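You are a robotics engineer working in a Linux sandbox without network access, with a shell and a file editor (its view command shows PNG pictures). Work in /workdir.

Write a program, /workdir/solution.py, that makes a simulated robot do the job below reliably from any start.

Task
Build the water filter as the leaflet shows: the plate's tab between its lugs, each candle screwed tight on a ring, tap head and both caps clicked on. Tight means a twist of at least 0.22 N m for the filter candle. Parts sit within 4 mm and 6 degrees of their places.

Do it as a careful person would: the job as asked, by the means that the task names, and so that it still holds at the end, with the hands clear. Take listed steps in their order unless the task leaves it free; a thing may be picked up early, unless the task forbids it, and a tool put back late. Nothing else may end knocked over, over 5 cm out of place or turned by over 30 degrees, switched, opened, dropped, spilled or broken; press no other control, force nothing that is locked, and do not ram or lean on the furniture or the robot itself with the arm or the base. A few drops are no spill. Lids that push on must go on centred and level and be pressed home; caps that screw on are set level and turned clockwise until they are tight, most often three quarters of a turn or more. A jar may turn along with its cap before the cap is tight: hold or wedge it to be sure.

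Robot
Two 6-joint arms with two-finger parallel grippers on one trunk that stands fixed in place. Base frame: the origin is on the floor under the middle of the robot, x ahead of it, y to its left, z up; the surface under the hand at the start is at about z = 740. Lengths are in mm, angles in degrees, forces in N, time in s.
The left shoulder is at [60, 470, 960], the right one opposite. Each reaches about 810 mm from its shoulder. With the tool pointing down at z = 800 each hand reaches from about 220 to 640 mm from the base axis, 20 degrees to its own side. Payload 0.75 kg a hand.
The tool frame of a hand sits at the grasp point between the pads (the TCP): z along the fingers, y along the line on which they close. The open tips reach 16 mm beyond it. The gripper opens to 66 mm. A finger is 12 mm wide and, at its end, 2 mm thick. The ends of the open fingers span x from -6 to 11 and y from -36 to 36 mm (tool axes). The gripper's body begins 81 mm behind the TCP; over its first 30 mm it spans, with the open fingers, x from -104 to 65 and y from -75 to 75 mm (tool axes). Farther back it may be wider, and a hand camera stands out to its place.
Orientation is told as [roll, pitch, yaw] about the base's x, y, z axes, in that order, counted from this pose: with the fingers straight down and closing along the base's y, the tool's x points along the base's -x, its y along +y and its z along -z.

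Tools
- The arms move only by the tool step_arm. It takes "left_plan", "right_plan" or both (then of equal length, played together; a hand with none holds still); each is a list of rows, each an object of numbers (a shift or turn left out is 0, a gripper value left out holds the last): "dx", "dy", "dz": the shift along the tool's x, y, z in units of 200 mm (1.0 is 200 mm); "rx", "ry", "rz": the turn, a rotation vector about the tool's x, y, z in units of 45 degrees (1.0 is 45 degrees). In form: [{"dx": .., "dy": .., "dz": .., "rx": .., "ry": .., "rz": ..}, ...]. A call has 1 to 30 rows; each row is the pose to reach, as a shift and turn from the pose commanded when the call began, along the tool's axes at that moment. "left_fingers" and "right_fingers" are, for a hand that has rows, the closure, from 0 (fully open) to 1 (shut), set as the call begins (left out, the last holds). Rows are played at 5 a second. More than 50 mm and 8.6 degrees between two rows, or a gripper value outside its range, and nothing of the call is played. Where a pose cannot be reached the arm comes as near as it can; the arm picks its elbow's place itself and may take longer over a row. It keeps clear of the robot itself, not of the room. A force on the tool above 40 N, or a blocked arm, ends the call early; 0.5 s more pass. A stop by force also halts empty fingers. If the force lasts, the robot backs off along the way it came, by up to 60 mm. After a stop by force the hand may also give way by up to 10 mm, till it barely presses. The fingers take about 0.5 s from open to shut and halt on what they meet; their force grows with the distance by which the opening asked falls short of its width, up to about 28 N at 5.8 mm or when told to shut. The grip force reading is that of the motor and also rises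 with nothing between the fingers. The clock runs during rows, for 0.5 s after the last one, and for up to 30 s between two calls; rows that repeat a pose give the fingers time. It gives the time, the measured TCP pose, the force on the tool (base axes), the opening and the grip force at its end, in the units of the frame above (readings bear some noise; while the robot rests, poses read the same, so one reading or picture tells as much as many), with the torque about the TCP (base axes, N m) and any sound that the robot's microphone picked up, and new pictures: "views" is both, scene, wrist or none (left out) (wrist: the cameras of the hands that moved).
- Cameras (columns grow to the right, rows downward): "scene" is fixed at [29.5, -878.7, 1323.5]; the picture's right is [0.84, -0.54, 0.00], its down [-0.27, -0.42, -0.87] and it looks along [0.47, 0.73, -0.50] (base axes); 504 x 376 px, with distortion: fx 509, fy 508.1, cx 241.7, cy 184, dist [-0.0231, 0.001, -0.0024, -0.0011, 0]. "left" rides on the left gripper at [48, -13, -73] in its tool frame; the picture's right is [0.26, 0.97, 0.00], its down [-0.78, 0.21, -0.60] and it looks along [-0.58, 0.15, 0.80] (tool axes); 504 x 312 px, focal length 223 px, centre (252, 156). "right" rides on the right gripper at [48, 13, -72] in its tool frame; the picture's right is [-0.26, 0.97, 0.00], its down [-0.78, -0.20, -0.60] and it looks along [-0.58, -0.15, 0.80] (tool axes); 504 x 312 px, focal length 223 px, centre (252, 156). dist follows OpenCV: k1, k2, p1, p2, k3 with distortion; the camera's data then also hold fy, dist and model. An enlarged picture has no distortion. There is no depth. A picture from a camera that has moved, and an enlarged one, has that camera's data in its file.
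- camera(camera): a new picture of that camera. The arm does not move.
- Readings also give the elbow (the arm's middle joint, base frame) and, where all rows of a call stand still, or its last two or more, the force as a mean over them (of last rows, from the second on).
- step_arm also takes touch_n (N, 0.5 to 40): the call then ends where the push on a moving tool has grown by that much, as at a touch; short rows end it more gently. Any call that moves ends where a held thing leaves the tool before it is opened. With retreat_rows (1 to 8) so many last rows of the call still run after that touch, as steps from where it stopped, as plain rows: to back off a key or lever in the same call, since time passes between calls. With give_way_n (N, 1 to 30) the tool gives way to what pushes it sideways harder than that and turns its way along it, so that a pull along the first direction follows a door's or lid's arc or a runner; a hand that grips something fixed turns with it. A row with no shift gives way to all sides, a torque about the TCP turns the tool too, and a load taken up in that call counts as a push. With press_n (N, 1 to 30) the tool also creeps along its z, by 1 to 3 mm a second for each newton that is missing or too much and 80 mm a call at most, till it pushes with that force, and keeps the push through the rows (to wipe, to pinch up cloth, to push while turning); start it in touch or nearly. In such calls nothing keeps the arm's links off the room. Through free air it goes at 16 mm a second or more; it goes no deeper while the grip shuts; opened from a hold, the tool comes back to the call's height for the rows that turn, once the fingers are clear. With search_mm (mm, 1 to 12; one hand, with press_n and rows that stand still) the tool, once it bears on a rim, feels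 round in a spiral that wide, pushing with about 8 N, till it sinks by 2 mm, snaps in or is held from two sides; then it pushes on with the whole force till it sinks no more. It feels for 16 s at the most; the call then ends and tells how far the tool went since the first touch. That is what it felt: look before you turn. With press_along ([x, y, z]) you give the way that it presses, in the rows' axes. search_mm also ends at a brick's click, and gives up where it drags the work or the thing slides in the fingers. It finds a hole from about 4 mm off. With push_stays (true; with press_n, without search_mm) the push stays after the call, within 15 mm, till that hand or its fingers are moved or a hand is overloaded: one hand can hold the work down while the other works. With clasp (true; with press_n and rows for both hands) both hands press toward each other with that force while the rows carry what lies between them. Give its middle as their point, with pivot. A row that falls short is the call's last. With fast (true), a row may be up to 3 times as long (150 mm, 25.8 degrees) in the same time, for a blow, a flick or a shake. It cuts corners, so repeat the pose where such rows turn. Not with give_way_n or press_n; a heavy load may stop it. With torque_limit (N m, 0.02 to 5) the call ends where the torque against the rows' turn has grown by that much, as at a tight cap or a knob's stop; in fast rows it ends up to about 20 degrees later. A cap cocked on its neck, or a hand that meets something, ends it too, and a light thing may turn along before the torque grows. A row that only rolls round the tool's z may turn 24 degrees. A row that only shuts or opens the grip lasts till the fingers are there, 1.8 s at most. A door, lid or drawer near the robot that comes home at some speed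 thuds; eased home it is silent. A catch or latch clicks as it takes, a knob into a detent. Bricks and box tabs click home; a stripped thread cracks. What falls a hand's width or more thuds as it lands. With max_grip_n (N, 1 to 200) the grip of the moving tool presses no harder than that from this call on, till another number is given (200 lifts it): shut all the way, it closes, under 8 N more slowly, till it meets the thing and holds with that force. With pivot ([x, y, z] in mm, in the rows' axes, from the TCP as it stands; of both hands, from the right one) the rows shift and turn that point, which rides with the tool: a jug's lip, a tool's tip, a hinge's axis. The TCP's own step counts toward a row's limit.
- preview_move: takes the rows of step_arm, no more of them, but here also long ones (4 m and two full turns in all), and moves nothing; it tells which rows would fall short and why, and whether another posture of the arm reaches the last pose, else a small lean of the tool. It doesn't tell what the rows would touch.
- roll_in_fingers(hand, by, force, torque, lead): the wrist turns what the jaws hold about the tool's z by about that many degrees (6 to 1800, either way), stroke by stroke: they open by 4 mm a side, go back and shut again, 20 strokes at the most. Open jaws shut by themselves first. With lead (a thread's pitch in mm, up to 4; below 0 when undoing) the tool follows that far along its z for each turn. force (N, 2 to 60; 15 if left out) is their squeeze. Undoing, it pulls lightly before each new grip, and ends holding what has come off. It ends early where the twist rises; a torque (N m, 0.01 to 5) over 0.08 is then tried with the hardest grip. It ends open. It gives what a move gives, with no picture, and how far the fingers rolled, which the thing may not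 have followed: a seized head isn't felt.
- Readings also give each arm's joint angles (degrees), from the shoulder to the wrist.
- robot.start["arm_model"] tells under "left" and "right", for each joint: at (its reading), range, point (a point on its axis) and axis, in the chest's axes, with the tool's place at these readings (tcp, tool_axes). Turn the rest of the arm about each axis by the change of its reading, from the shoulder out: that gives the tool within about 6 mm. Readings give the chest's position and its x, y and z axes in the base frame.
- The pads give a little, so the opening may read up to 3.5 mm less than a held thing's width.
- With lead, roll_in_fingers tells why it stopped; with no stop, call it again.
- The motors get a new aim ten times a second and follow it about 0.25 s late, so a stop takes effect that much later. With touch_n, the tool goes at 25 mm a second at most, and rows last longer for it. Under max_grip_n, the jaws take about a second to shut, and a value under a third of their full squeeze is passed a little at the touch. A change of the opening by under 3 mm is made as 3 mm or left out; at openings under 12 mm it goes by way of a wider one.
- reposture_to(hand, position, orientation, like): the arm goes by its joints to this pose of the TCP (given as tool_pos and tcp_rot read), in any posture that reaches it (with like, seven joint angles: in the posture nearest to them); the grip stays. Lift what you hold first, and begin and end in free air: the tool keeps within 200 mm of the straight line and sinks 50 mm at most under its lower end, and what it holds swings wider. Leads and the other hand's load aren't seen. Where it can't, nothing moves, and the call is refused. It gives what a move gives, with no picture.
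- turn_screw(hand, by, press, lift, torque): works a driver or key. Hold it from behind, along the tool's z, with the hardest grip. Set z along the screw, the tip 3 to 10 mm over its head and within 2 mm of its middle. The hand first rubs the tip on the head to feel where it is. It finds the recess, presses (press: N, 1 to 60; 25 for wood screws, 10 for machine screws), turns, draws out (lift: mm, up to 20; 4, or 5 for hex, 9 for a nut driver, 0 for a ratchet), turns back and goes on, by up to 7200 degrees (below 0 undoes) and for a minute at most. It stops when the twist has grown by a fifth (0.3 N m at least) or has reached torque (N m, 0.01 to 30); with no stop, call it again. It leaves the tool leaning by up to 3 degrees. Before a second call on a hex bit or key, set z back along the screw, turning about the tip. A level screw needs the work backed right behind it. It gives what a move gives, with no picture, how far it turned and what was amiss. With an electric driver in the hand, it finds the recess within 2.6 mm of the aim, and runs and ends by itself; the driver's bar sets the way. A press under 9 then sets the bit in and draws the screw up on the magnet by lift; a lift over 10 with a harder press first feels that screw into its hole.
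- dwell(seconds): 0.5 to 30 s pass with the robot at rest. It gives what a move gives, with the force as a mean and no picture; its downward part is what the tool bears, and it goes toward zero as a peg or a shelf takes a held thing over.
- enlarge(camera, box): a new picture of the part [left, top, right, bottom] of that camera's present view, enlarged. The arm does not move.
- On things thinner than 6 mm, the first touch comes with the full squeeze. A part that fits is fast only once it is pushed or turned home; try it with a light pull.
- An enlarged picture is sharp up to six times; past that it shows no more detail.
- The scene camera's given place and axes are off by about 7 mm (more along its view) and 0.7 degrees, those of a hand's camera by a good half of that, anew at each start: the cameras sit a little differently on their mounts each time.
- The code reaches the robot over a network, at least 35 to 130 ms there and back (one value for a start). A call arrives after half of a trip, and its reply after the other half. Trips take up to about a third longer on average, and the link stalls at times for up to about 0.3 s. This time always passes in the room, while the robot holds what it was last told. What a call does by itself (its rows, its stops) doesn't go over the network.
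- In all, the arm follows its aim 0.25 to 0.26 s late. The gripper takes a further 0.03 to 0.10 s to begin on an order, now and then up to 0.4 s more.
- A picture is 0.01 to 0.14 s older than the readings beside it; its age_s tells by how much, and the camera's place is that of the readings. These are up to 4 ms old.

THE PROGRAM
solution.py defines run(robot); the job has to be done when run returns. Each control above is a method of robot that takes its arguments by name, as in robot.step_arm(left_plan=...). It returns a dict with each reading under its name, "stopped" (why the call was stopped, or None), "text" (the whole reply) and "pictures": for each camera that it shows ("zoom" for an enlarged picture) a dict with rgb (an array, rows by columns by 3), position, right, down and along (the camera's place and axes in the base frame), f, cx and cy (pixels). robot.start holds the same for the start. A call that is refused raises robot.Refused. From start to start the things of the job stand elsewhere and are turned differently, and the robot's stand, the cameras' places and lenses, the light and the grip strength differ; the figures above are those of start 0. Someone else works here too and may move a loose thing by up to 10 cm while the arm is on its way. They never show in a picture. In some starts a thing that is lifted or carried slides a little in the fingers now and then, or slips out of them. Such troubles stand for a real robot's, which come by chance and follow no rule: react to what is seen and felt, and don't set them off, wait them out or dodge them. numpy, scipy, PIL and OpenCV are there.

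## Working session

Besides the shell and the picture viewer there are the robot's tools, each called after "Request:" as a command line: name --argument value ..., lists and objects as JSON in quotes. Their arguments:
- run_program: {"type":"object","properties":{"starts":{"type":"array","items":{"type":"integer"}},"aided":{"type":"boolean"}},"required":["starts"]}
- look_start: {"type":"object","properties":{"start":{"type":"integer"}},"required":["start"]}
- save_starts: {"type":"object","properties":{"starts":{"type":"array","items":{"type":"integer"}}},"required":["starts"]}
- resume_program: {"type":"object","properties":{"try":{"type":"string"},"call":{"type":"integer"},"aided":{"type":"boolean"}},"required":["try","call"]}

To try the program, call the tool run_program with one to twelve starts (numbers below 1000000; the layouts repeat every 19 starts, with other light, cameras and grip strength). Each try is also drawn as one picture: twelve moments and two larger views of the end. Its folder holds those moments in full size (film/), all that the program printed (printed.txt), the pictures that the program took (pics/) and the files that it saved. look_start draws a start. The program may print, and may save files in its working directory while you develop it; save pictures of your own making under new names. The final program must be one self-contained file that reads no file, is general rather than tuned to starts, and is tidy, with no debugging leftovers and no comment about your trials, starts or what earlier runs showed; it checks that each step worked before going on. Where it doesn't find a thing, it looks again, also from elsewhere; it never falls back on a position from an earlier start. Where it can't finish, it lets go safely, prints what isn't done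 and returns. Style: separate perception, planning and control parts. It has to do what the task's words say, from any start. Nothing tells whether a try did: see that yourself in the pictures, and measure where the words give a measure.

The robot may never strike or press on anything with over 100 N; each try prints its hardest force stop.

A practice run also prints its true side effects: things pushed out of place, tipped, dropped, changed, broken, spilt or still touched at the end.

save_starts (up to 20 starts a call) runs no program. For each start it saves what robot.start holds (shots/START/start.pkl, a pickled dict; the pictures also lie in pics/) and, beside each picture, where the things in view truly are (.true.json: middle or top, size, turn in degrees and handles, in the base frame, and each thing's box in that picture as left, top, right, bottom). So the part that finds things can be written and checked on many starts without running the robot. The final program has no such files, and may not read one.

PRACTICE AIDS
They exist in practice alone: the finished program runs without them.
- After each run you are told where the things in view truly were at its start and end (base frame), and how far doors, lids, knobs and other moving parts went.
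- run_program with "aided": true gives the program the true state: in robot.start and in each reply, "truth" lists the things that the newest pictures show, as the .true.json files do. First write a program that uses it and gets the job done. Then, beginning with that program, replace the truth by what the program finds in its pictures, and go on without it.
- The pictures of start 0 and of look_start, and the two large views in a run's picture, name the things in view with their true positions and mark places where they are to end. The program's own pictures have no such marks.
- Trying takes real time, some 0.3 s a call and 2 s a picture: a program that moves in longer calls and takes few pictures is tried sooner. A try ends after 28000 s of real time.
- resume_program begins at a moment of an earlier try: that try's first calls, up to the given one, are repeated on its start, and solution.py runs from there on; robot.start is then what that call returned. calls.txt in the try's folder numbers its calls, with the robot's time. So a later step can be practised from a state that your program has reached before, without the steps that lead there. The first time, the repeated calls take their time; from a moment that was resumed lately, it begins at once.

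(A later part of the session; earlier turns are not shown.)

```bash
cd /workdir && cat src2/job.py src2/watch.py
```

```text
from work import *

# =============================================================================
# The job
# =============================================================================

ATTEMPTS = 8


def misfit(room, part, seat):
    """How far a part is beside and above its seat, and by how much it leans or is turned."""
    T = inverse(room.seat_pose(seat)) @ part.pose
    turn = norm(rot_log(T[:3, :3])) if seat.kind in KEYED else angle_between(axis_of(T), UP)
    return norm(T[:2, 3]), float(T[2, 3]), turn


def has_entered(room, part, seat):
    beside, above, turn = misfit(room, part, seat)
    return beside < 4.0 and abs(above) < seat.catch + 3.5 and turn < 6.0


def sits_well(room, part, seat, fast):
    """Whether a part is as near to its seat as it should be; one that has been felt to go fast may read less well."""
    beside, above, turn = misfit(room, part, seat)
    if fast:
        return beside < 4.0 and abs(above) < 4.0 and turn < 8.0
    return beside < 3.3 and abs(above) < 2.0 and turn < (4.0 if seat.kind in KEYED or part.shape.size < 60.0 else 1.5)


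class Job(Worker):
    """The leaflet's steps, each of which is checked and tried again if need be."""

    def steps(self):
        return ([(f"calibrating the {arm.side} arm", functools.partial(self.calibrate, arm)) for arm in self.arms]
                + [("finding the parts", self.survey), ("placing the tank", self.place_tank)]
                + [(f"fitting the {seat.kind}", functools.partial(self.install, seat)) for seat in LEAFLET])

    def next_move(self, parts, goal):
        """The first of some parts that an arm can bring nearer to the goal, and the transfer that does so."""
        for part in parts:
            self.review(part)
            transfer = next_transfer(self.room, self.arms, self.right, part, goal)
            if transfer is not None:
                return part, transfer
        raise Setback(f"no arm can take the {parts[0].kind} where it is")

    def clear_lane(self, lane):
        """Moves one part that is in the tank's way, or stands up a candle that might roll; tells whether there was one."""
        room, blockers = self.room, lane.blockers()
        room.reserved = lane.ground_taken()
        rolling = [part for part in room.of_kind("candle") if part.lean > 45.0]
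        parts = sorted({*blockers, *rolling}, key=lambda part: (part not in rolling, -part.shape.size, span(self.right, part.centre)))
        if parts:
            part, transfer = self.next_move(parts, None)
            self.pick(transfer.arm, part, transfer.grasp)
            self.set_down(transfer.arm, transfer.goal)
        return bool(parts)

    def place_tank(self):
        """Slides the tank to where the right arm can reach all over it with the fingers pointing down."""
        room, tank = self.room, self.room.the("tank")
        for _ in range(16):
            if is_building_site(room, self.right, tank):
                room.reserved = ()
                return self.study(self.right, tank)
            lane = Lane(room, self.right, self.arms)
            if not self.clear_lane(lane):
                self.drag(*lane.next_drag(self.arms))
                self.review(tank)
                self.take_rest(tank)
        raise Setback("the tank is not within reach yet")

    def fetch(self, seat):
        """Gets a part for a seat into the right hand, by way of rests on the board if need be."""
        room = self.room
        for _ in range(5):
            parts = sorted((part for part in room.of_kind(seat.kind) if not part.seat),
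                           key=lambda part: span(self.right, part.centre) + 3.0 * min(part.lean, 20.0) ** 2)
            goal = seat_goal(room, seat)
            part, transfer = self.next_move(parts, goal)
            self.pick(transfer.arm, part, transfer.grasp, seat.rise if misfit(room, part, seat)[0] < 60.0 else 0.0)
            if transfer.goal is goal:
                return part
            self.set_down(transfer.arm, transfer.goal)
        raise Setback(f"the {seat.kind} is not within reach yet")

    def fit(self, part, seat):
        """Puts a part into its seat, or goes on with one that has entered it; returns it and whether it went fast."""
        room, arm = self.room, self.right
        entered = part is not None and seat.catch > 0.0
        if entered:
            self.take_hold(arm, part, grasp_in_seat(room, arm, part, seat))
            home = shifted(arm.tool, -UP * max(misfit(room, part, seat)[1] - 1.5, 0.0))
        else:
            part = self.fetch(seat)
            home = self.insert(arm, seat)
        axis = axis_of(room.seat_pose(seat))
        try:
            if seat.screws:
                self.screw(arm, home, axis, 0.0 if entered else THREAD)
            elif entered:
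                self.press(arm, axis)
            return part, seat.screws or seat.clicks and arm.clicked
        finally:
            if arm.held is not None:
                self.let_go(arm, slid(room.seat_pose(seat), arm.tool @ arm.in_hand), LOOSE)

    def install(self, seat):
        """Fills a seat, and makes sure that the part sits well in it."""
        room, fast = self.room, False
        part = next((part for part in room.of_kind(seat.kind) if not part.seat and has_entered(room, part, seat)), None)
        if part is None or seat.catch > 0.0 or not sits_well(room, part, seat, fast):
            part, fast = self.fit(part, seat)
        if not self.inspect(self.right, part) and not fast:
            part.lost = True
            raise Setback(f"the {seat.kind} does not show in its place")
        if not sits_well(room, part, seat, fast) or seat.clicks and not fast and misfit(room, part, seat)[1] > 0.7:
            raise Setback(f"the {seat.kind} does not sit right")
        part.seat = seat
        part.rests_like(room.seat_pose(seat), SEATED)
        self.watcher.calibration.solve()

    def free_hands(self):
        """Gets both hands empty and clear of things."""
        for arm in self.arms:
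            if arm.held is not None:
                with contextlib.suppress(Setback):
                    self.check_grip(arm)
            if arm not in self.parked:
                self.back_off(arm)
            if arm.held is not None:
                self.put_away(arm)

    def persist(self, name, step):
        """Tries a step till it works; tells whether it did."""
        for attempt in range(ATTEMPTS):
            try:
                if attempt:
                    self.free_hands()
                    if self.room.board is not None:
                        self.find_lost()
                step()
                return True
            except (Setback, self.right.robot.Refused) as setback:
                print(f"While {name}: {setback}.")
        return False

    def withdraw(self):
        """Leaves whatever the hands hold on a support, and parks them."""
        for arm in self.arms:
            for action in (lambda arm: self.free_hands(), lambda arm: arm.held and self.let_down(arm), self.park):
                with contextlib.suppress(Setback, arm.robot.Refused):
                    action(arm)


def run(robot):
    job = Job(robot)
    steps = job.steps()
    while steps and job.persist(*steps[0]):
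        steps.pop(0)
    job.withdraw()
    print("Not done: " + ", ".join(name for name, _ in steps) + "." if steps else "The filter is built.")
from haul import *
from find import *

# =============================================================================
# Perception: measuring the parts with the hands' cameras
# =============================================================================

GOOD_FIT = 0.36
UNCALIBRATED = vec(30.0, 30.0, 30.0, 5.0, 5.0, 8.0)
IN_HAND_SPREAD = vec(3.0, 0.8, 3.0, 2.0, 5.0, 2.5)


class Watcher:
    """Keeps the room's poses and the arms' calibration true to the pictures."""

    def __init__(self, room, arms):
        self.room, self.calibration = room, Calibration(arms)

    def _prepared(self, view, arm, part):
        """The view, told what may hide the part; through a clear part the lines of other things show, too."""
        view.blockers = self.room.things([part, arm.held])
        if arm.held not in (None, part):
            view.blockers.append((arm.held.shape, view.pose @ inverse(arm.mount) @ arm.in_hand))
        for shape, T in view.blockers if part.shape.clear else ():
            view.hide_edges(shape, T, 2.0)
        return view

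    def view_of(self, arm, part, T, margin):
        return self._prepared(arm.photograph(apply(T, part.shape.hull), margin), arm, part)

    def share_seen(self, arm, part, tool):
        """The share of a part's edges that the camera would show at this tool pose."""
        edges = Edges(part.shape, part.pose, self._prepared(arm.placed(arm.lens, tool), arm, part))
        return len(edges.points) / max(edges.total, 1)

    def _is_other(self, arm, part, fit):
        """Whether a fit has found another part of the same kind."""
        twins = [other for other in self.room.of_kind(part.kind) if other not in (part, arm.held) and not other.lost]
        return any(norm(other.centre - apply(fit.pose, part.shape.centre)) < 20.0 for other in twins)

    def sight_tank(self, arm, guesses, slack):
        """The fit of the tank and of its turn in the view of an arm that may not be calibrated yet, or None."""
        tank = self.room.the("tank")
        view = self.view_of(arm, tank, guesses[0], slack + 10.0)
        fit = best_fit(tank.shape, guesses, view, slack, UNCALIBRATED)
        if len(guesses) > 1:
            fit = best_fit(tank.shape, turns_of(fit.pose, 12.0), view, 4.0, UNCALIBRATED)
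        return fit if fit.score > GOOD_FIT + 0.06 else None

    def identify(self, arm, part, guesses):
        """Tells whether the part has about one of these poses, and if so takes that for its pose."""
        view = self.view_of(arm, part, guesses[0], 30.0)
        lying = [T for T in guesses if 60.0 < angle_between(axis_of(T), UP) < 120.0]
        guesses = guesses + [turned(T, rot_z(180.0), apply(T, part.shape.centre)) for T in lying]
        if part.kind in KEYED:
            guesses = turns_of(guesses[0], 120.0)
        fits = [best_fit(part.shape, [T], view, 16.0, vec(15, 15, 5, 6, 6, 8), reach=4.0) for T in guesses]
        if part.kind == "plate":
            fit = max(fits, key=lambda fit: tab_score(fit.pose, view))
            fit.score *= tab_score(fit.pose, view) > CHANCE
        else:
            fit = max(fits, key=lambda fit: fit.gain * (1.2 if angle_between(axis_of(fit.pose), UP) < 10.0 else 1.0))
        if fit.score < GOOD_FIT + 0.04 or fit.share < 0.3 or self._is_other(arm, part, fit):
            return False
        part.expect(fit.pose, LOOSE)
        self.calibration.add(arm, part.stay, fit)
        return True

    def measure(self, arm, part, slack=8.0, steady=3.0):
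        """Looks for a part within some slack of its pose. Where it has moved more than steady, a new stay begins."""
        view = self.view_of(arm, part, part.pose, slack + 4.0)
        spread = np.r_[slack, slack, part.stay.spread[2:5] + [0.8, 0.4, 0.4], 5.0]
        fit = best_fit(part.shape, [part.pose], view, slack, spread, reach=part.stay.spread[3] / 3.0)
        may_have_turned = part.kind in KEYED and slack > 15.0
        if may_have_turned:
            turns = [part.pose @ pose(R=rot_z(side * turn)) for turn in (7.0, 14.0, 21.0, 28.0) for side in (-1, 1)]
            other = best_fit(part.shape, turns, view, slack, spread, reach=part.stay.spread[3] / 3.0)
            fit = other if other.score > fit.score + 0.02 and other.gain > fit.gain + 3.0 else fit
        if fit.score < GOOD_FIT or self._is_other(arm, part, fit):
            return False
        if may_have_turned and part.kind == "plate":
            here, *elsewhere = [tab_score(T, view) for T in turns_of(fit.pose, 120.0)]
            if max(elsewhere) > max(GOOD_FIT, 2.0 * here):
                return False
        turn = abs(wrap(yaw_of(fit.pose) - yaw_of(part.pose))) if part.kind in KEYED else 0.0
        if norm(apply(fit.pose, part.shape.centre) - part.centre) > steady or turn > 2.5:
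            part.renew(fit.pose)
        self.calibration.add(arm, part.stay, fit)
        return True

    def missing_neighbours(self, arm, point):
        """The tall parts near a point that the camera should show where they are believed to be, but does not."""
        picture, missing = arm.photograph(), []
        for part in self.room.parts:
            if part is not arm.held and not part.lost and not part.seat and part.shape.size > 50.0 \
                    and norm((part.centre - point)[:2]) < 200.0 + part.shape.size:
                view = self._prepared(arm.placed(picture, arm.tool), arm, part)
                edges = Edges(part.shape, part.pose, view)
                if len(edges.points) > 0.6 * edges.total and \
                        best_fit(part.shape, [part.pose], view, 10.0, STANDING).score < GOOD_FIT - 0.06:
                    missing.append(part)
        return missing

    def measure_in_hand(self, arm):
        """Finds how the held part lies between the fingers; a clear one shows well enough only over the dark board."""
        part, T = arm.held, arm.tool @ arm.in_hand
        if part.shape.clear and self.room.ground(place_of(T), -50.0) < BOARD_TOP:
            return False
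        view = self.view_of(arm, part, T, 10.0)
        tool = arm.tool
        T, pads = tool @ arm.in_hand, apply(tool, [PAD_MIDDLE, 0.0, 6.0])
        stiffness, pivot = stiffness_along(tool, IN_HAND_SPREAD), apply(inverse(T), pads)
        swings = [turned(T, rot_z(angle), pads) for angle in ((0, -2, 2, -4, 4, -6, 6) if arm.grasp.on_wall else (0,))]
        fit = best_fit(part.shape, swings, view, 4.0, stiffness, pivot)
        if fit.share < 0.14 or fit.share < 0.2 and not arm.grasp.on_wall:
            return False
        if fit.score < GOOD_FIT + 0.08:
            slips = [shifted(turned(T, rot(tool[:3, 1] * angle), pads), -UP * sink)
                     for angle in (0, -10, 10, -22, 22, -36, 36) for sink in (0.0, 7.0)]
            other = best_fit(part.shape, slips, view, 12.0, stiffness, pivot)
            fit = other if other.score > fit.score + 0.08 and other.share > 0.14 else fit
        found = fit.score > (GOOD_FIT + 0.2 if part.shape.clear else GOOD_FIT - 0.06)
        if found:
            arm.in_hand = inverse(tool) @ fit.pose
        return found
```

```bash
cd /workdir && cat src2/move.py src2/arm.py
```

```text
from watch import *

# =============================================================================
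# Control: moving about and looking
# =============================================================================

# Sides, tilts and rolls of the looks at the tank that bring out an arm's errors.
CALIBRATION_LOOKS = [(0, 10, 0), (-30, 20, 70), (30, 30, -70), (20, 10, 130), (-20, 10, -130)]
TWO_SIDES = [(-20.0, 10.0, 50.0), (20.0, 10.0, -50.0)]
TABLE_MIDDLE, TABLE_HALF = vec(500.0, 0.0, BOARD_TOP), (260.0, 620.0)


class Scout:
    """The two arms as they move about and look. Only one moves at a time, while the other is parked."""

    def __init__(self, robot):
        self.left, self.right = Arm(robot, "left"), Arm(robot, "right")
        self.arms, self.room = (self.right, self.left), Room()
        self.watcher, self.parked = Watcher(self.room, self.arms), set()

    def _go(self, arm, q):
        if q is None:
            raise Setback(f"a pose is beyond the {arm.side} arm's reach")
        arm.fix_aim()
        arm.follow(route(self.room, arm, q), learn=arm.held is None)

    def park(self, arm):
        if arm not in self.parked:
            self._go(arm, posture(arm, pose([295.0, arm.linkage.shoulder[1] * 0.9, 1140.0], tool_axes(0.0))))
            self.parked.add(arm)

    def travel(self, arm, q):
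        self.park(self.left if arm is self.right else self.right)
        self.parked.discard(arm)
        self._go(arm, q)

    def look(self, arm, point, distance, wish=(0.0, 10.0, 0.0)):
        if arm.held is None:
            arm.open()
        self.travel(arm, find_look(self.room, arm, point, distance, wish))

    def look_at(self, arm, part, distance, wish=(0.0, 10.0, 0.0)):
        """Looks at a part from where other things hide little of it."""
        arm.open()
        share_seen = functools.partial(self.watcher.share_seen, arm, part)
        self.travel(arm, find_look(self.room, arm, part.centre, distance, wish, share_seen))

    def arm_for(self, point):
        """The arm that is best placed to look at a point."""
        return min(self.arms, key=lambda arm: span(arm, point) + 60.0 * (arm in self.parked) + 300.0 * (arm.held is not None))

    # ----- calibrating

    def spot_tank(self, arm):
        """Finds the tank and its turn with an arm that is not calibrated yet."""
        tank = self.room.the("tank")
        for x, y in ((450.0, 0.0), (560.0, -150.0), (560.0, 150.0)):
            self.look(arm, vec(x, y, 800.0), 480.0, (0.0, 20.0, 0.0))
            sweep = Sweep([arm.photograph()], self.room.ground)
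            for _, T in sweep.candidates(tank.shape, turns_of(pose(), 90.0), TABLE_MIDDLE, (240.0, 360.0), 2):
                near_side = unit((arm.linkage.shoulder - place_of(T)) * [1.0, 1.0, 0.0]) * 50.0
                self.look(arm, apply(T, tank.shape.centre) + near_side, 380.0)
                fit = self.watcher.sight_tank(arm, turns_of(T, 90.0), 50.0)
                if fit is not None:
                    tank.expect(slid(pose(UP * BOARD_TOP), fit.pose), STANDING)
                    return self.watcher.calibration.add(arm, tank.stay, fit)
        raise Setback("the tank is not to be seen")

    def calibrate(self, arm):
        """Looks at the tank from several sides, and at last from the first again to be sure that it kept still."""
        tank, calibration = self.room.the("tank"), self.watcher.calibration
        arm.feel_empty_grip()
        arm.open()
        if not tank.stay.sightings:
            self.spot_tank(arm)
        postures = [find_look(self.room, arm, apply(tank.pose, [30.0, 0.0, 120.0]), 330.0, wish) for wish in CALIBRATION_LOOKS]
        seen_from = []

        def sight(q, steady):
            self.travel(arm, q)
            fit = self.watcher.sight_tank(arm, [tank.pose], 45.0 if len(seen_from) < 2 else 25.0)
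            if fit is not None and norm(apply(fit.pose, tank.shape.centre) - tank.centre) < steady:
                calibration.add(arm, tank.stay, fit)
                seen_from.append(q)
                return True
            return False

        missed = [q for q in postures if not sight(q, 15.0 if len(seen_from) > 2 else 60.0)]
        for q in missed if len(seen_from) > 2 else ():
            sight(q, 15.0)
        if len(seen_from) < 4 or not sight(seen_from[0], 4.0):
            calibration.forget(arm)
            tank.renew()
            raise Setback("the tank has not kept still in the pictures")

    # ----- searching

    def sweep(self, points, distance=350.0):
        """Looks down on each of some points."""
        views = []
        for arm in sorted(self.arms, key=lambda arm: arm in self.parked):
            for point in [point for point in points if (point[1] > 0.0) == (arm is self.left)]:
                try:
                    self.look(arm, point, distance, (0.0, 0.0, 0.0))
                    views.append(arm.photograph())
                except Setback:
                    self.back_off(arm)
        return views

    def identify(self, part, guesses):
        """Looks at a part from two sides where a search has proposed it; tells whether it is there."""
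        supposed = Part(part.kind, guesses[0], part.shape)
        arm, distance = self.arm_for(supposed.centre), max(260.0, 2.4 * part.shape.size)
        seen = 0
        for wish in TWO_SIDES + [(0.0, 0.0, 0.0)]:
            if seen < 2:
                self.look_at(arm, part if seen else supposed, distance, wish)
                seen += self.watcher.measure(arm, part, 8.0, 10.0) if seen else self.watcher.identify(arm, part, guesses)
        if seen == 2:
            part.lost = False
            self.take_rest(part)
        return seen == 2

    def study(self, arm, part):
        """Measures a part from three sides."""
        part.renew()
        for wish in ((0.0, 0.0, 0.0), (20.0, 10.0, 80.0), (-20.0, 10.0, -80.0)):
            self.look_at(arm, part, 2.0 * part.shape.size, wish)
            if not self.watcher.measure(arm, part, 20.0, 8.0):
                part.lost = True
                raise Setback(f"the {part.kind} is not where it was")

    def take_rest(self, part):
        """Trusts the level of the board or the table more than the pictures for a part that stands on it."""
        foot = place_of(part.pose)
        levels = self.room.support(foot) + vec(0.0, HOLDERS[part.kind][1] if part.kind in HOLDERS else 0.0)
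        level = levels[np.abs(levels - foot[2]).argmin()]
        if part.lean < 3.0 and abs(foot[2] - level) < 3.5:
            part.rests_like(pose(UP * level), STANDING)
            self.watcher.calibration.solve()

    def search_stack(self, views, middle, half):
        """Looks for the tank with all that has been fitted to it, as one thing."""
        room, tank = self.room, self.room.the("tank")
        whole = Part("tank", tank.pose, joined([(part.shape, inverse(tank.pose) @ part.pose) for part in room.stack()]))
        for guesses in Sweep(views, room.ground).proposals("tank", whole.shape, middle, half, 2, False):
            if self.identify(whole, guesses) and whole.lean < 8.0:
                room.move_stack(tank.pose, whole.pose, [tank])
                tank.expect(whole.stay.expected, whole.stay.spread)
                tank.stay.pose = whole.pose
                for part in room.stack():
                    part.lost = False
                return

    def search(self, views, middle, half, thorough, ground=None, fallen=None):
        """Looks for the lost parts within a rectangle, first in some views and then from close by.

        A fallen part that has none of its usual rests is looked for at any lean.
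        """
        room = self.room
        if room.the("tank").lost:
            self.search_stack(views, middle, half)
        sweep, open_to_view = Sweep(views, ground or room.ground), room.stack() if thorough else []
        sweep.explain_edges([(part.shape, part.pose) for part in open_to_view if not part.lost])
        for shape, T in room.things(open_to_view) + [room.leaflet]:
            sweep.explain(shape, T)
        for kind in dict.fromkeys(INVENTORY[1:]):
            lost = [part for part in room.of_kind(kind) if part.lost and not part.seat]
            for guesses in sweep.proposals(kind, SHAPES[kind], middle, half, len(lost) + 2, thorough) if lost else ():
                if self.identify(lost[0], guesses):
                    sweep.explain(lost[0].shape, lost.pop(0).pose)
                if not lost:
                    break
        if fallen is not None and fallen.lost:
            any(self.identify(fallen, guesses) for guesses in sweep.tumbles(fallen.kind, fallen.shape, middle, half, 3))

    def search_filter(self, part):
        """Looks for a part that may have dropped into its seat or onto the filter's top."""
        room, seat, datum = self.room, self.room.open_seat(), self.room.datum()
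        if seat.kind == part.kind and self.identify(part, [shifted(room.seat_pose(seat), UP * seat.catch)]):
            return
        if datum.kind in DECKS and part.shape.size < 80.0:
            middle, views = apply(datum.pose, UP * DECKS[datum.kind]), []
            for wish in TWO_SIDES + [(0.0, 0.0, 0.0)]:
                self.look(self.right, middle, 280.0, wish)
                views.append(self.right.photograph())
            self.search(views, middle, (80.0, 80.0), True, room.deck, part)

    def table_points(self, ys):
        rows = (330.0, 470.0, 610.0)
        return [vec(x, y, BOARD_TOP) for k, y in enumerate(ys) for x in (rows if k % 2 else rows[::-1])]

    def survey(self):
        """Finds the board and the parts on it."""
        room = self.room
        views = self.sweep(self.table_points((110.0, 280.0, 450.0, -450.0, -280.0, -110.0)))
        room.board = find_board(views, place_of(room.the("tank").pose))
        self.search(views, place_of(room.board), BOARD_HALF + [40.0, 110.0], False)
        self.find_lost()
        room.holders = [(HOLDERS[part.kind][0], part.stay) for part in room.parts if part.kind in HOLDERS]

    def find_lost(self):
        """Looks round the place where a lost part was last, and failing that all over the table."""
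        tank = self.room.the("tank")
        for part in [part for part in self.room.parts if not part.seat and part.centre[:2].any()]:
            middle = vec(*part.centre[:2], BOARD_TOP)
            if part.lost and not tank.lost and norm((middle - tank.centre)[:2]) < 180.0:
                self.search_filter(part)
            if part.lost:
                self.search(self.sweep(middle + circle(90.0, count=4)), middle, (170.0, 170.0), True, None, part)
        if any(part.lost for part in self.room.parts):
            views = self.sweep(self.table_points((90.0, 260.0, 430.0, 580.0, -760.0, -600.0, -430.0, -260.0, -90.0)), 320.0)
            self.search(views, TABLE_MIDDLE - [0.0, 100.0, 0.0], (260.0, 760.0), True)
        for part in self.room.parts:
            if part.lost:
                raise Setback(f"the {part.kind} is not to be found")

    def back_off(self, arm):
        """Draws the hand back from whatever it is close to: along the fingers if it is empty, else upwards."""
        if free_gap(self.room, arm, arm.joints) < 15.0 or not arm.aim_known:
            away = -axis_of(arm.tool) if arm.held is None else UP
            with contextlib.suppress(Setback):
                arm.glide(shifted(arm.tool, away * 35.0), step=10.0)
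from kin import *
from calib import *

# =============================================================================
# Control: one arm
# =============================================================================

FULL_OPENING = 66.0
JOINT_STIFFNESS = vec(2.0, 2.8, 5.0, 1.0, 1.0, 0.3)  # N m per degree

# How far (degrees) a command has to lead each joint against friction and the arm's weight, when the joint
# rises and when it falls: a share for each of the arm's three levers, and a constant.
LAGS = np.array([
    [[0, 0, 0, 0.2], [-1.77, -0.66, -0.66, 0.33], [-0.38, -2.34, 0, 0.63], [0, 0, 0, 0.15], [0, 0, -1.1, 0.3], [0, 0, 0, 0.2]],
    [[0, 0, 0, -0.15], [-5.25, -2.79, -2.95, -0.61], [-0.27, -3.76, 0, 0.07], [0, 0, 0, -0.13], [0, 0, -1.1, -0.25],
     [0, 0, 0, -0.15]]])


def angles_to_axes(angles):
    return Rotation.from_euler("xyz", angles, degrees=True).as_matrix() @ FINGERS_DOWN


def axes_to_angles(R):
    return Rotation.from_matrix(R @ FINGERS_DOWN).as_euler("xyz", degrees=True)


def row_for(step):
    return dict(zip(("dx", "dy", "dz", "rx", "ry", "rz"), np.r_[step[:3, 3] / 200.0, rot_log(step[:3, :3]) / 45.0].tolist()))


class Arm:
    """One arm with its gripper and camera. Its tool pose is the true one, as far as the calibration knows it."""

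    def __init__(self, robot, side):
        self.robot, self.side = robot, side
        model, chest = robot.start["arm_model"][side], np.array(robot.start["chest position"])
        self.as_read, self.linkage = Linkage(model, chest), Linkage(model, chest)
        self.held, self.in_hand, self.grasp, self.weight, self.empty_opening = None, None, None, 0.0, 0.0
        self.trim, self.bare_trim, self.sounds = np.zeros((2, 6)), np.zeros((2, 6)), []
        self._note(robot.start)
        self._lose_aim()
        self.lens = View(robot.start["pictures"][side])
        self.given_mount = self.lens.pose = inverse(self.read) @ self.lens.pose
        self.finger_fit = sight_fingers(self.lens, self.opening)
        self.correct(np.zeros(len(ERROR_SPREAD)))

    def correct(self, errors):
        self.errors, self.linkage.offsets = errors, errors[:6]
        self.linkage.base = pose(self.linkage.shoulder + errors[6:9], rot([*errors[9:11], 0.0]))
        self.mount = self.given_mount @ pose(errors[11:14], rot(errors[14:]))

    @property
    def tool(self):
        return self.linkage.forward(self.joints)

    @property
    def clicked(self):
        return any("snap" in sound or "click" in sound for sound in self.sounds)

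    def _note(self, reply):
        self.joints = np.array(reply[self.side + "_joint angles"])[JOINTS]
        self._note_pose(pose(reply[self.side + "_tool_pos"], angles_to_axes(reply[self.side + "_tcp_rot"])))
        self.opening = reply[self.side + "_grip_width"]
        self.force = np.array(reply[self.side + "_contact_force"])
        self.moment = np.array(reply[self.side + "_moment"])
        self.sounds += [line for line in reply.get("text", "").splitlines() if line.startswith("heard")]
        return reply

    def _note_pose(self, read):
        """Takes the joints from the pose as read, which has finer digits than they have."""
        solved = self.as_read.inverse(read)
        self.read = read
        if solved is not None and np.abs(solved - self.joints).max() < 20.0:
            self.joints = solved

    def _lose_aim(self):
        self.aim, self.aim_known = self.read, False

    def lags(self, q):
        """How far each joint's command has to lead the joint, when it rises and when it falls."""
        return LAGS @ np.r_[self.linkage.levers(q), 1.0] + self.trim + self.lead_for(q, UP * self.weight)

    def lead_for(self, q, force):
        """How far the joints' commands have to lead for the TCP to exert a force."""
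        return np.degrees(self.linkage.jacobian(q)[:3].T @ force) / 1000.0 / JOINT_STIFFNESS if force.any() else 0.0

    def fix_aim(self):
        """Gives the arm an absolute command, so that the relative rows start from a known pose. Needs free air."""
        if not self.aim_known:
            aim = self.as_read.forward(self.joints + self.lags(self.joints).mean(0))
            try:
                self._note(self.robot.reposture_to(hand=self.side, position=place_of(aim).tolist(),
                                                   orientation=axes_to_angles(aim[:3, :3]).tolist()))
                self.aim, self.aim_known = aim, True
            except self.robot.Refused:
                pass

    def play(self, commands, **options):
        """Plays joint commands as rows; returns why they were stopped, if they were."""
        poses = [self.aim]
        for command in commands:
            poses += between(poses[-1], self.as_read.forward(command), 48.0, 8.3)
        return self._play_poses(poses, options)

    def roll(self, angle, step=8.3, **options):
        """Turns the tool about its own axis and leaves the rest of the command as it is."""
        count = int(abs(angle) / step) + 1
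        return self._play_poses([self.aim @ pose(R=rot_z(a)) for a in np.linspace(0.0, angle, count + 1)], options)

    def _play_poses(self, poses, options):
        for first in range(1, len(poses), 30):
            rows = [row_for(inverse(self.aim) @ T) for T in poses[first:first + 30]]
            reply = self._note(self.robot.step_arm(**{self.side + "_plan": rows}, **options))
            self.aim = poses[first + len(rows) - 1]
            if reply["stopped"] or "reach" in reply["text"]:
                self._lose_aim()
                return reply["stopped"] or "out of reach"
        return None

    def follow(self, path, learn=False, push=None, **options):
        """Goes along a joint path, with each command led by what friction, weight and a push will take from it."""
        at, way, commands = self.joints, np.zeros(6), []
        for q in path:
            moving = np.abs(q - at) > 0.05
            way = np.where(moving, np.sign(q - at), way)
            rising, falling = self.lags(q)
            side = way.copy()
            if self.weight > 5.0:
                side[1:3] = np.where(way[1:3] == 0, 0.6 * way[2:0:-1], way[1:3])
            lead = (rising + falling + side * (rising - falling)) / 2 + (0.0 if push is None else self.lead_for(q, push))
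            if not commands and len(path) > 1:
                commands.append(at + lead)
            at = np.where(moving, q, at)
            commands.append(at + lead)
        stopped = self.play(commands + commands[-1:], **options)
        if stopped:
            raise Setback(f"the {self.side} arm stopped: {stopped}")
        if learn:
            miss = np.clip(at - self.joints, -0.8, 0.8) * np.abs(way)
            self.trim += 0.3 * miss * np.where([way > 0, way < 0], 1.0, 0.5)

    def line(self, T, step=25.0):
        """The joint path of a straight line to a pose."""
        path = [self.linkage.inverse(X) for X in between(self.tool, T, step, 6.0)]
        if any(q is None for q in path):
            raise Setback(f"a pose is beyond the {self.side} arm's reach")
        return path

    def glide(self, T, step=25.0, **options):
        self.follow(self.line(T, step), **options)

    def settle(self, T, within=0.6, tries=5):
        """Corrects the pose in free air till it is close enough; its height may be less exact."""
        for _ in range(tries):
            miss = difference(T, self.tool)
            if norm(miss[:3] * [1.0, 1.0, 0.4]) < within and norm(miss[3:]) < within:
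                break
            self.glide(T, learn=True)

    def _work_fingers(self, closure, force):
        still = {self.side + "_plan": [{"dx": 0.0}] * 2, self.side + "_fingers": float(closure)}
        if self._note(self.robot.step_arm(**still, max_grip_n=force))["stopped"]:
            self._lose_aim()

    def open(self, width=FULL_OPENING):
        if abs(self.opening - width) > 3.0:
            self._work_fingers(1.0 - min(width, FULL_OPENING) / FULL_OPENING, 200)

    def shut(self, force=200):
        self._work_fingers(1.0, force)

    def feel_empty_grip(self):
        self.shut()
        self.empty_opening = self.opening

    def take(self, part, grasp):
        self.held, self.grasp, self.in_hand, self.bare_trim = part, grasp, inverse(self.tool) @ part.pose, self.trim.copy()
        self.sounds.clear()

    def release(self):
        """Takes all push off the held part and opens the fingers."""
        self.held, self.trim, self.weight = None, self.bare_trim, 0.0
        if self.aim_known:
            self.play([self.joints + self.lags(self.joints).mean(0)] * 2)
        self.open(self.grasp.opening)

    def photograph(self, points=None, margin=0.0):
        """A view from the hand's camera with the fingers masked, enlarged to some points and a margin round them."""
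        self.lens.pose = self.tool @ self.mount
        box = None if points is None else self.lens.box_round(points, margin)
        if box is None:
            view = View(self.robot.camera(camera=self.side)["pictures"][self.side])
        else:
            view = View(self.robot.enlarge(camera=self.side, box=box.tolist())["pictures"]["zoom"])
        self._note_pose(view.pose @ inverse(self.given_mount))
        return self.placed(view, self.tool)

    def placed(self, view, tool):
        """The view as the camera has it at this tool pose."""
        view.pose, view.hidden = tool @ self.mount, np.zeros_like(view.hidden)
        for piece in Fingers(self.opening).pieces():
            view.hide(apply(tool, piece), 0.8)
        return view
```

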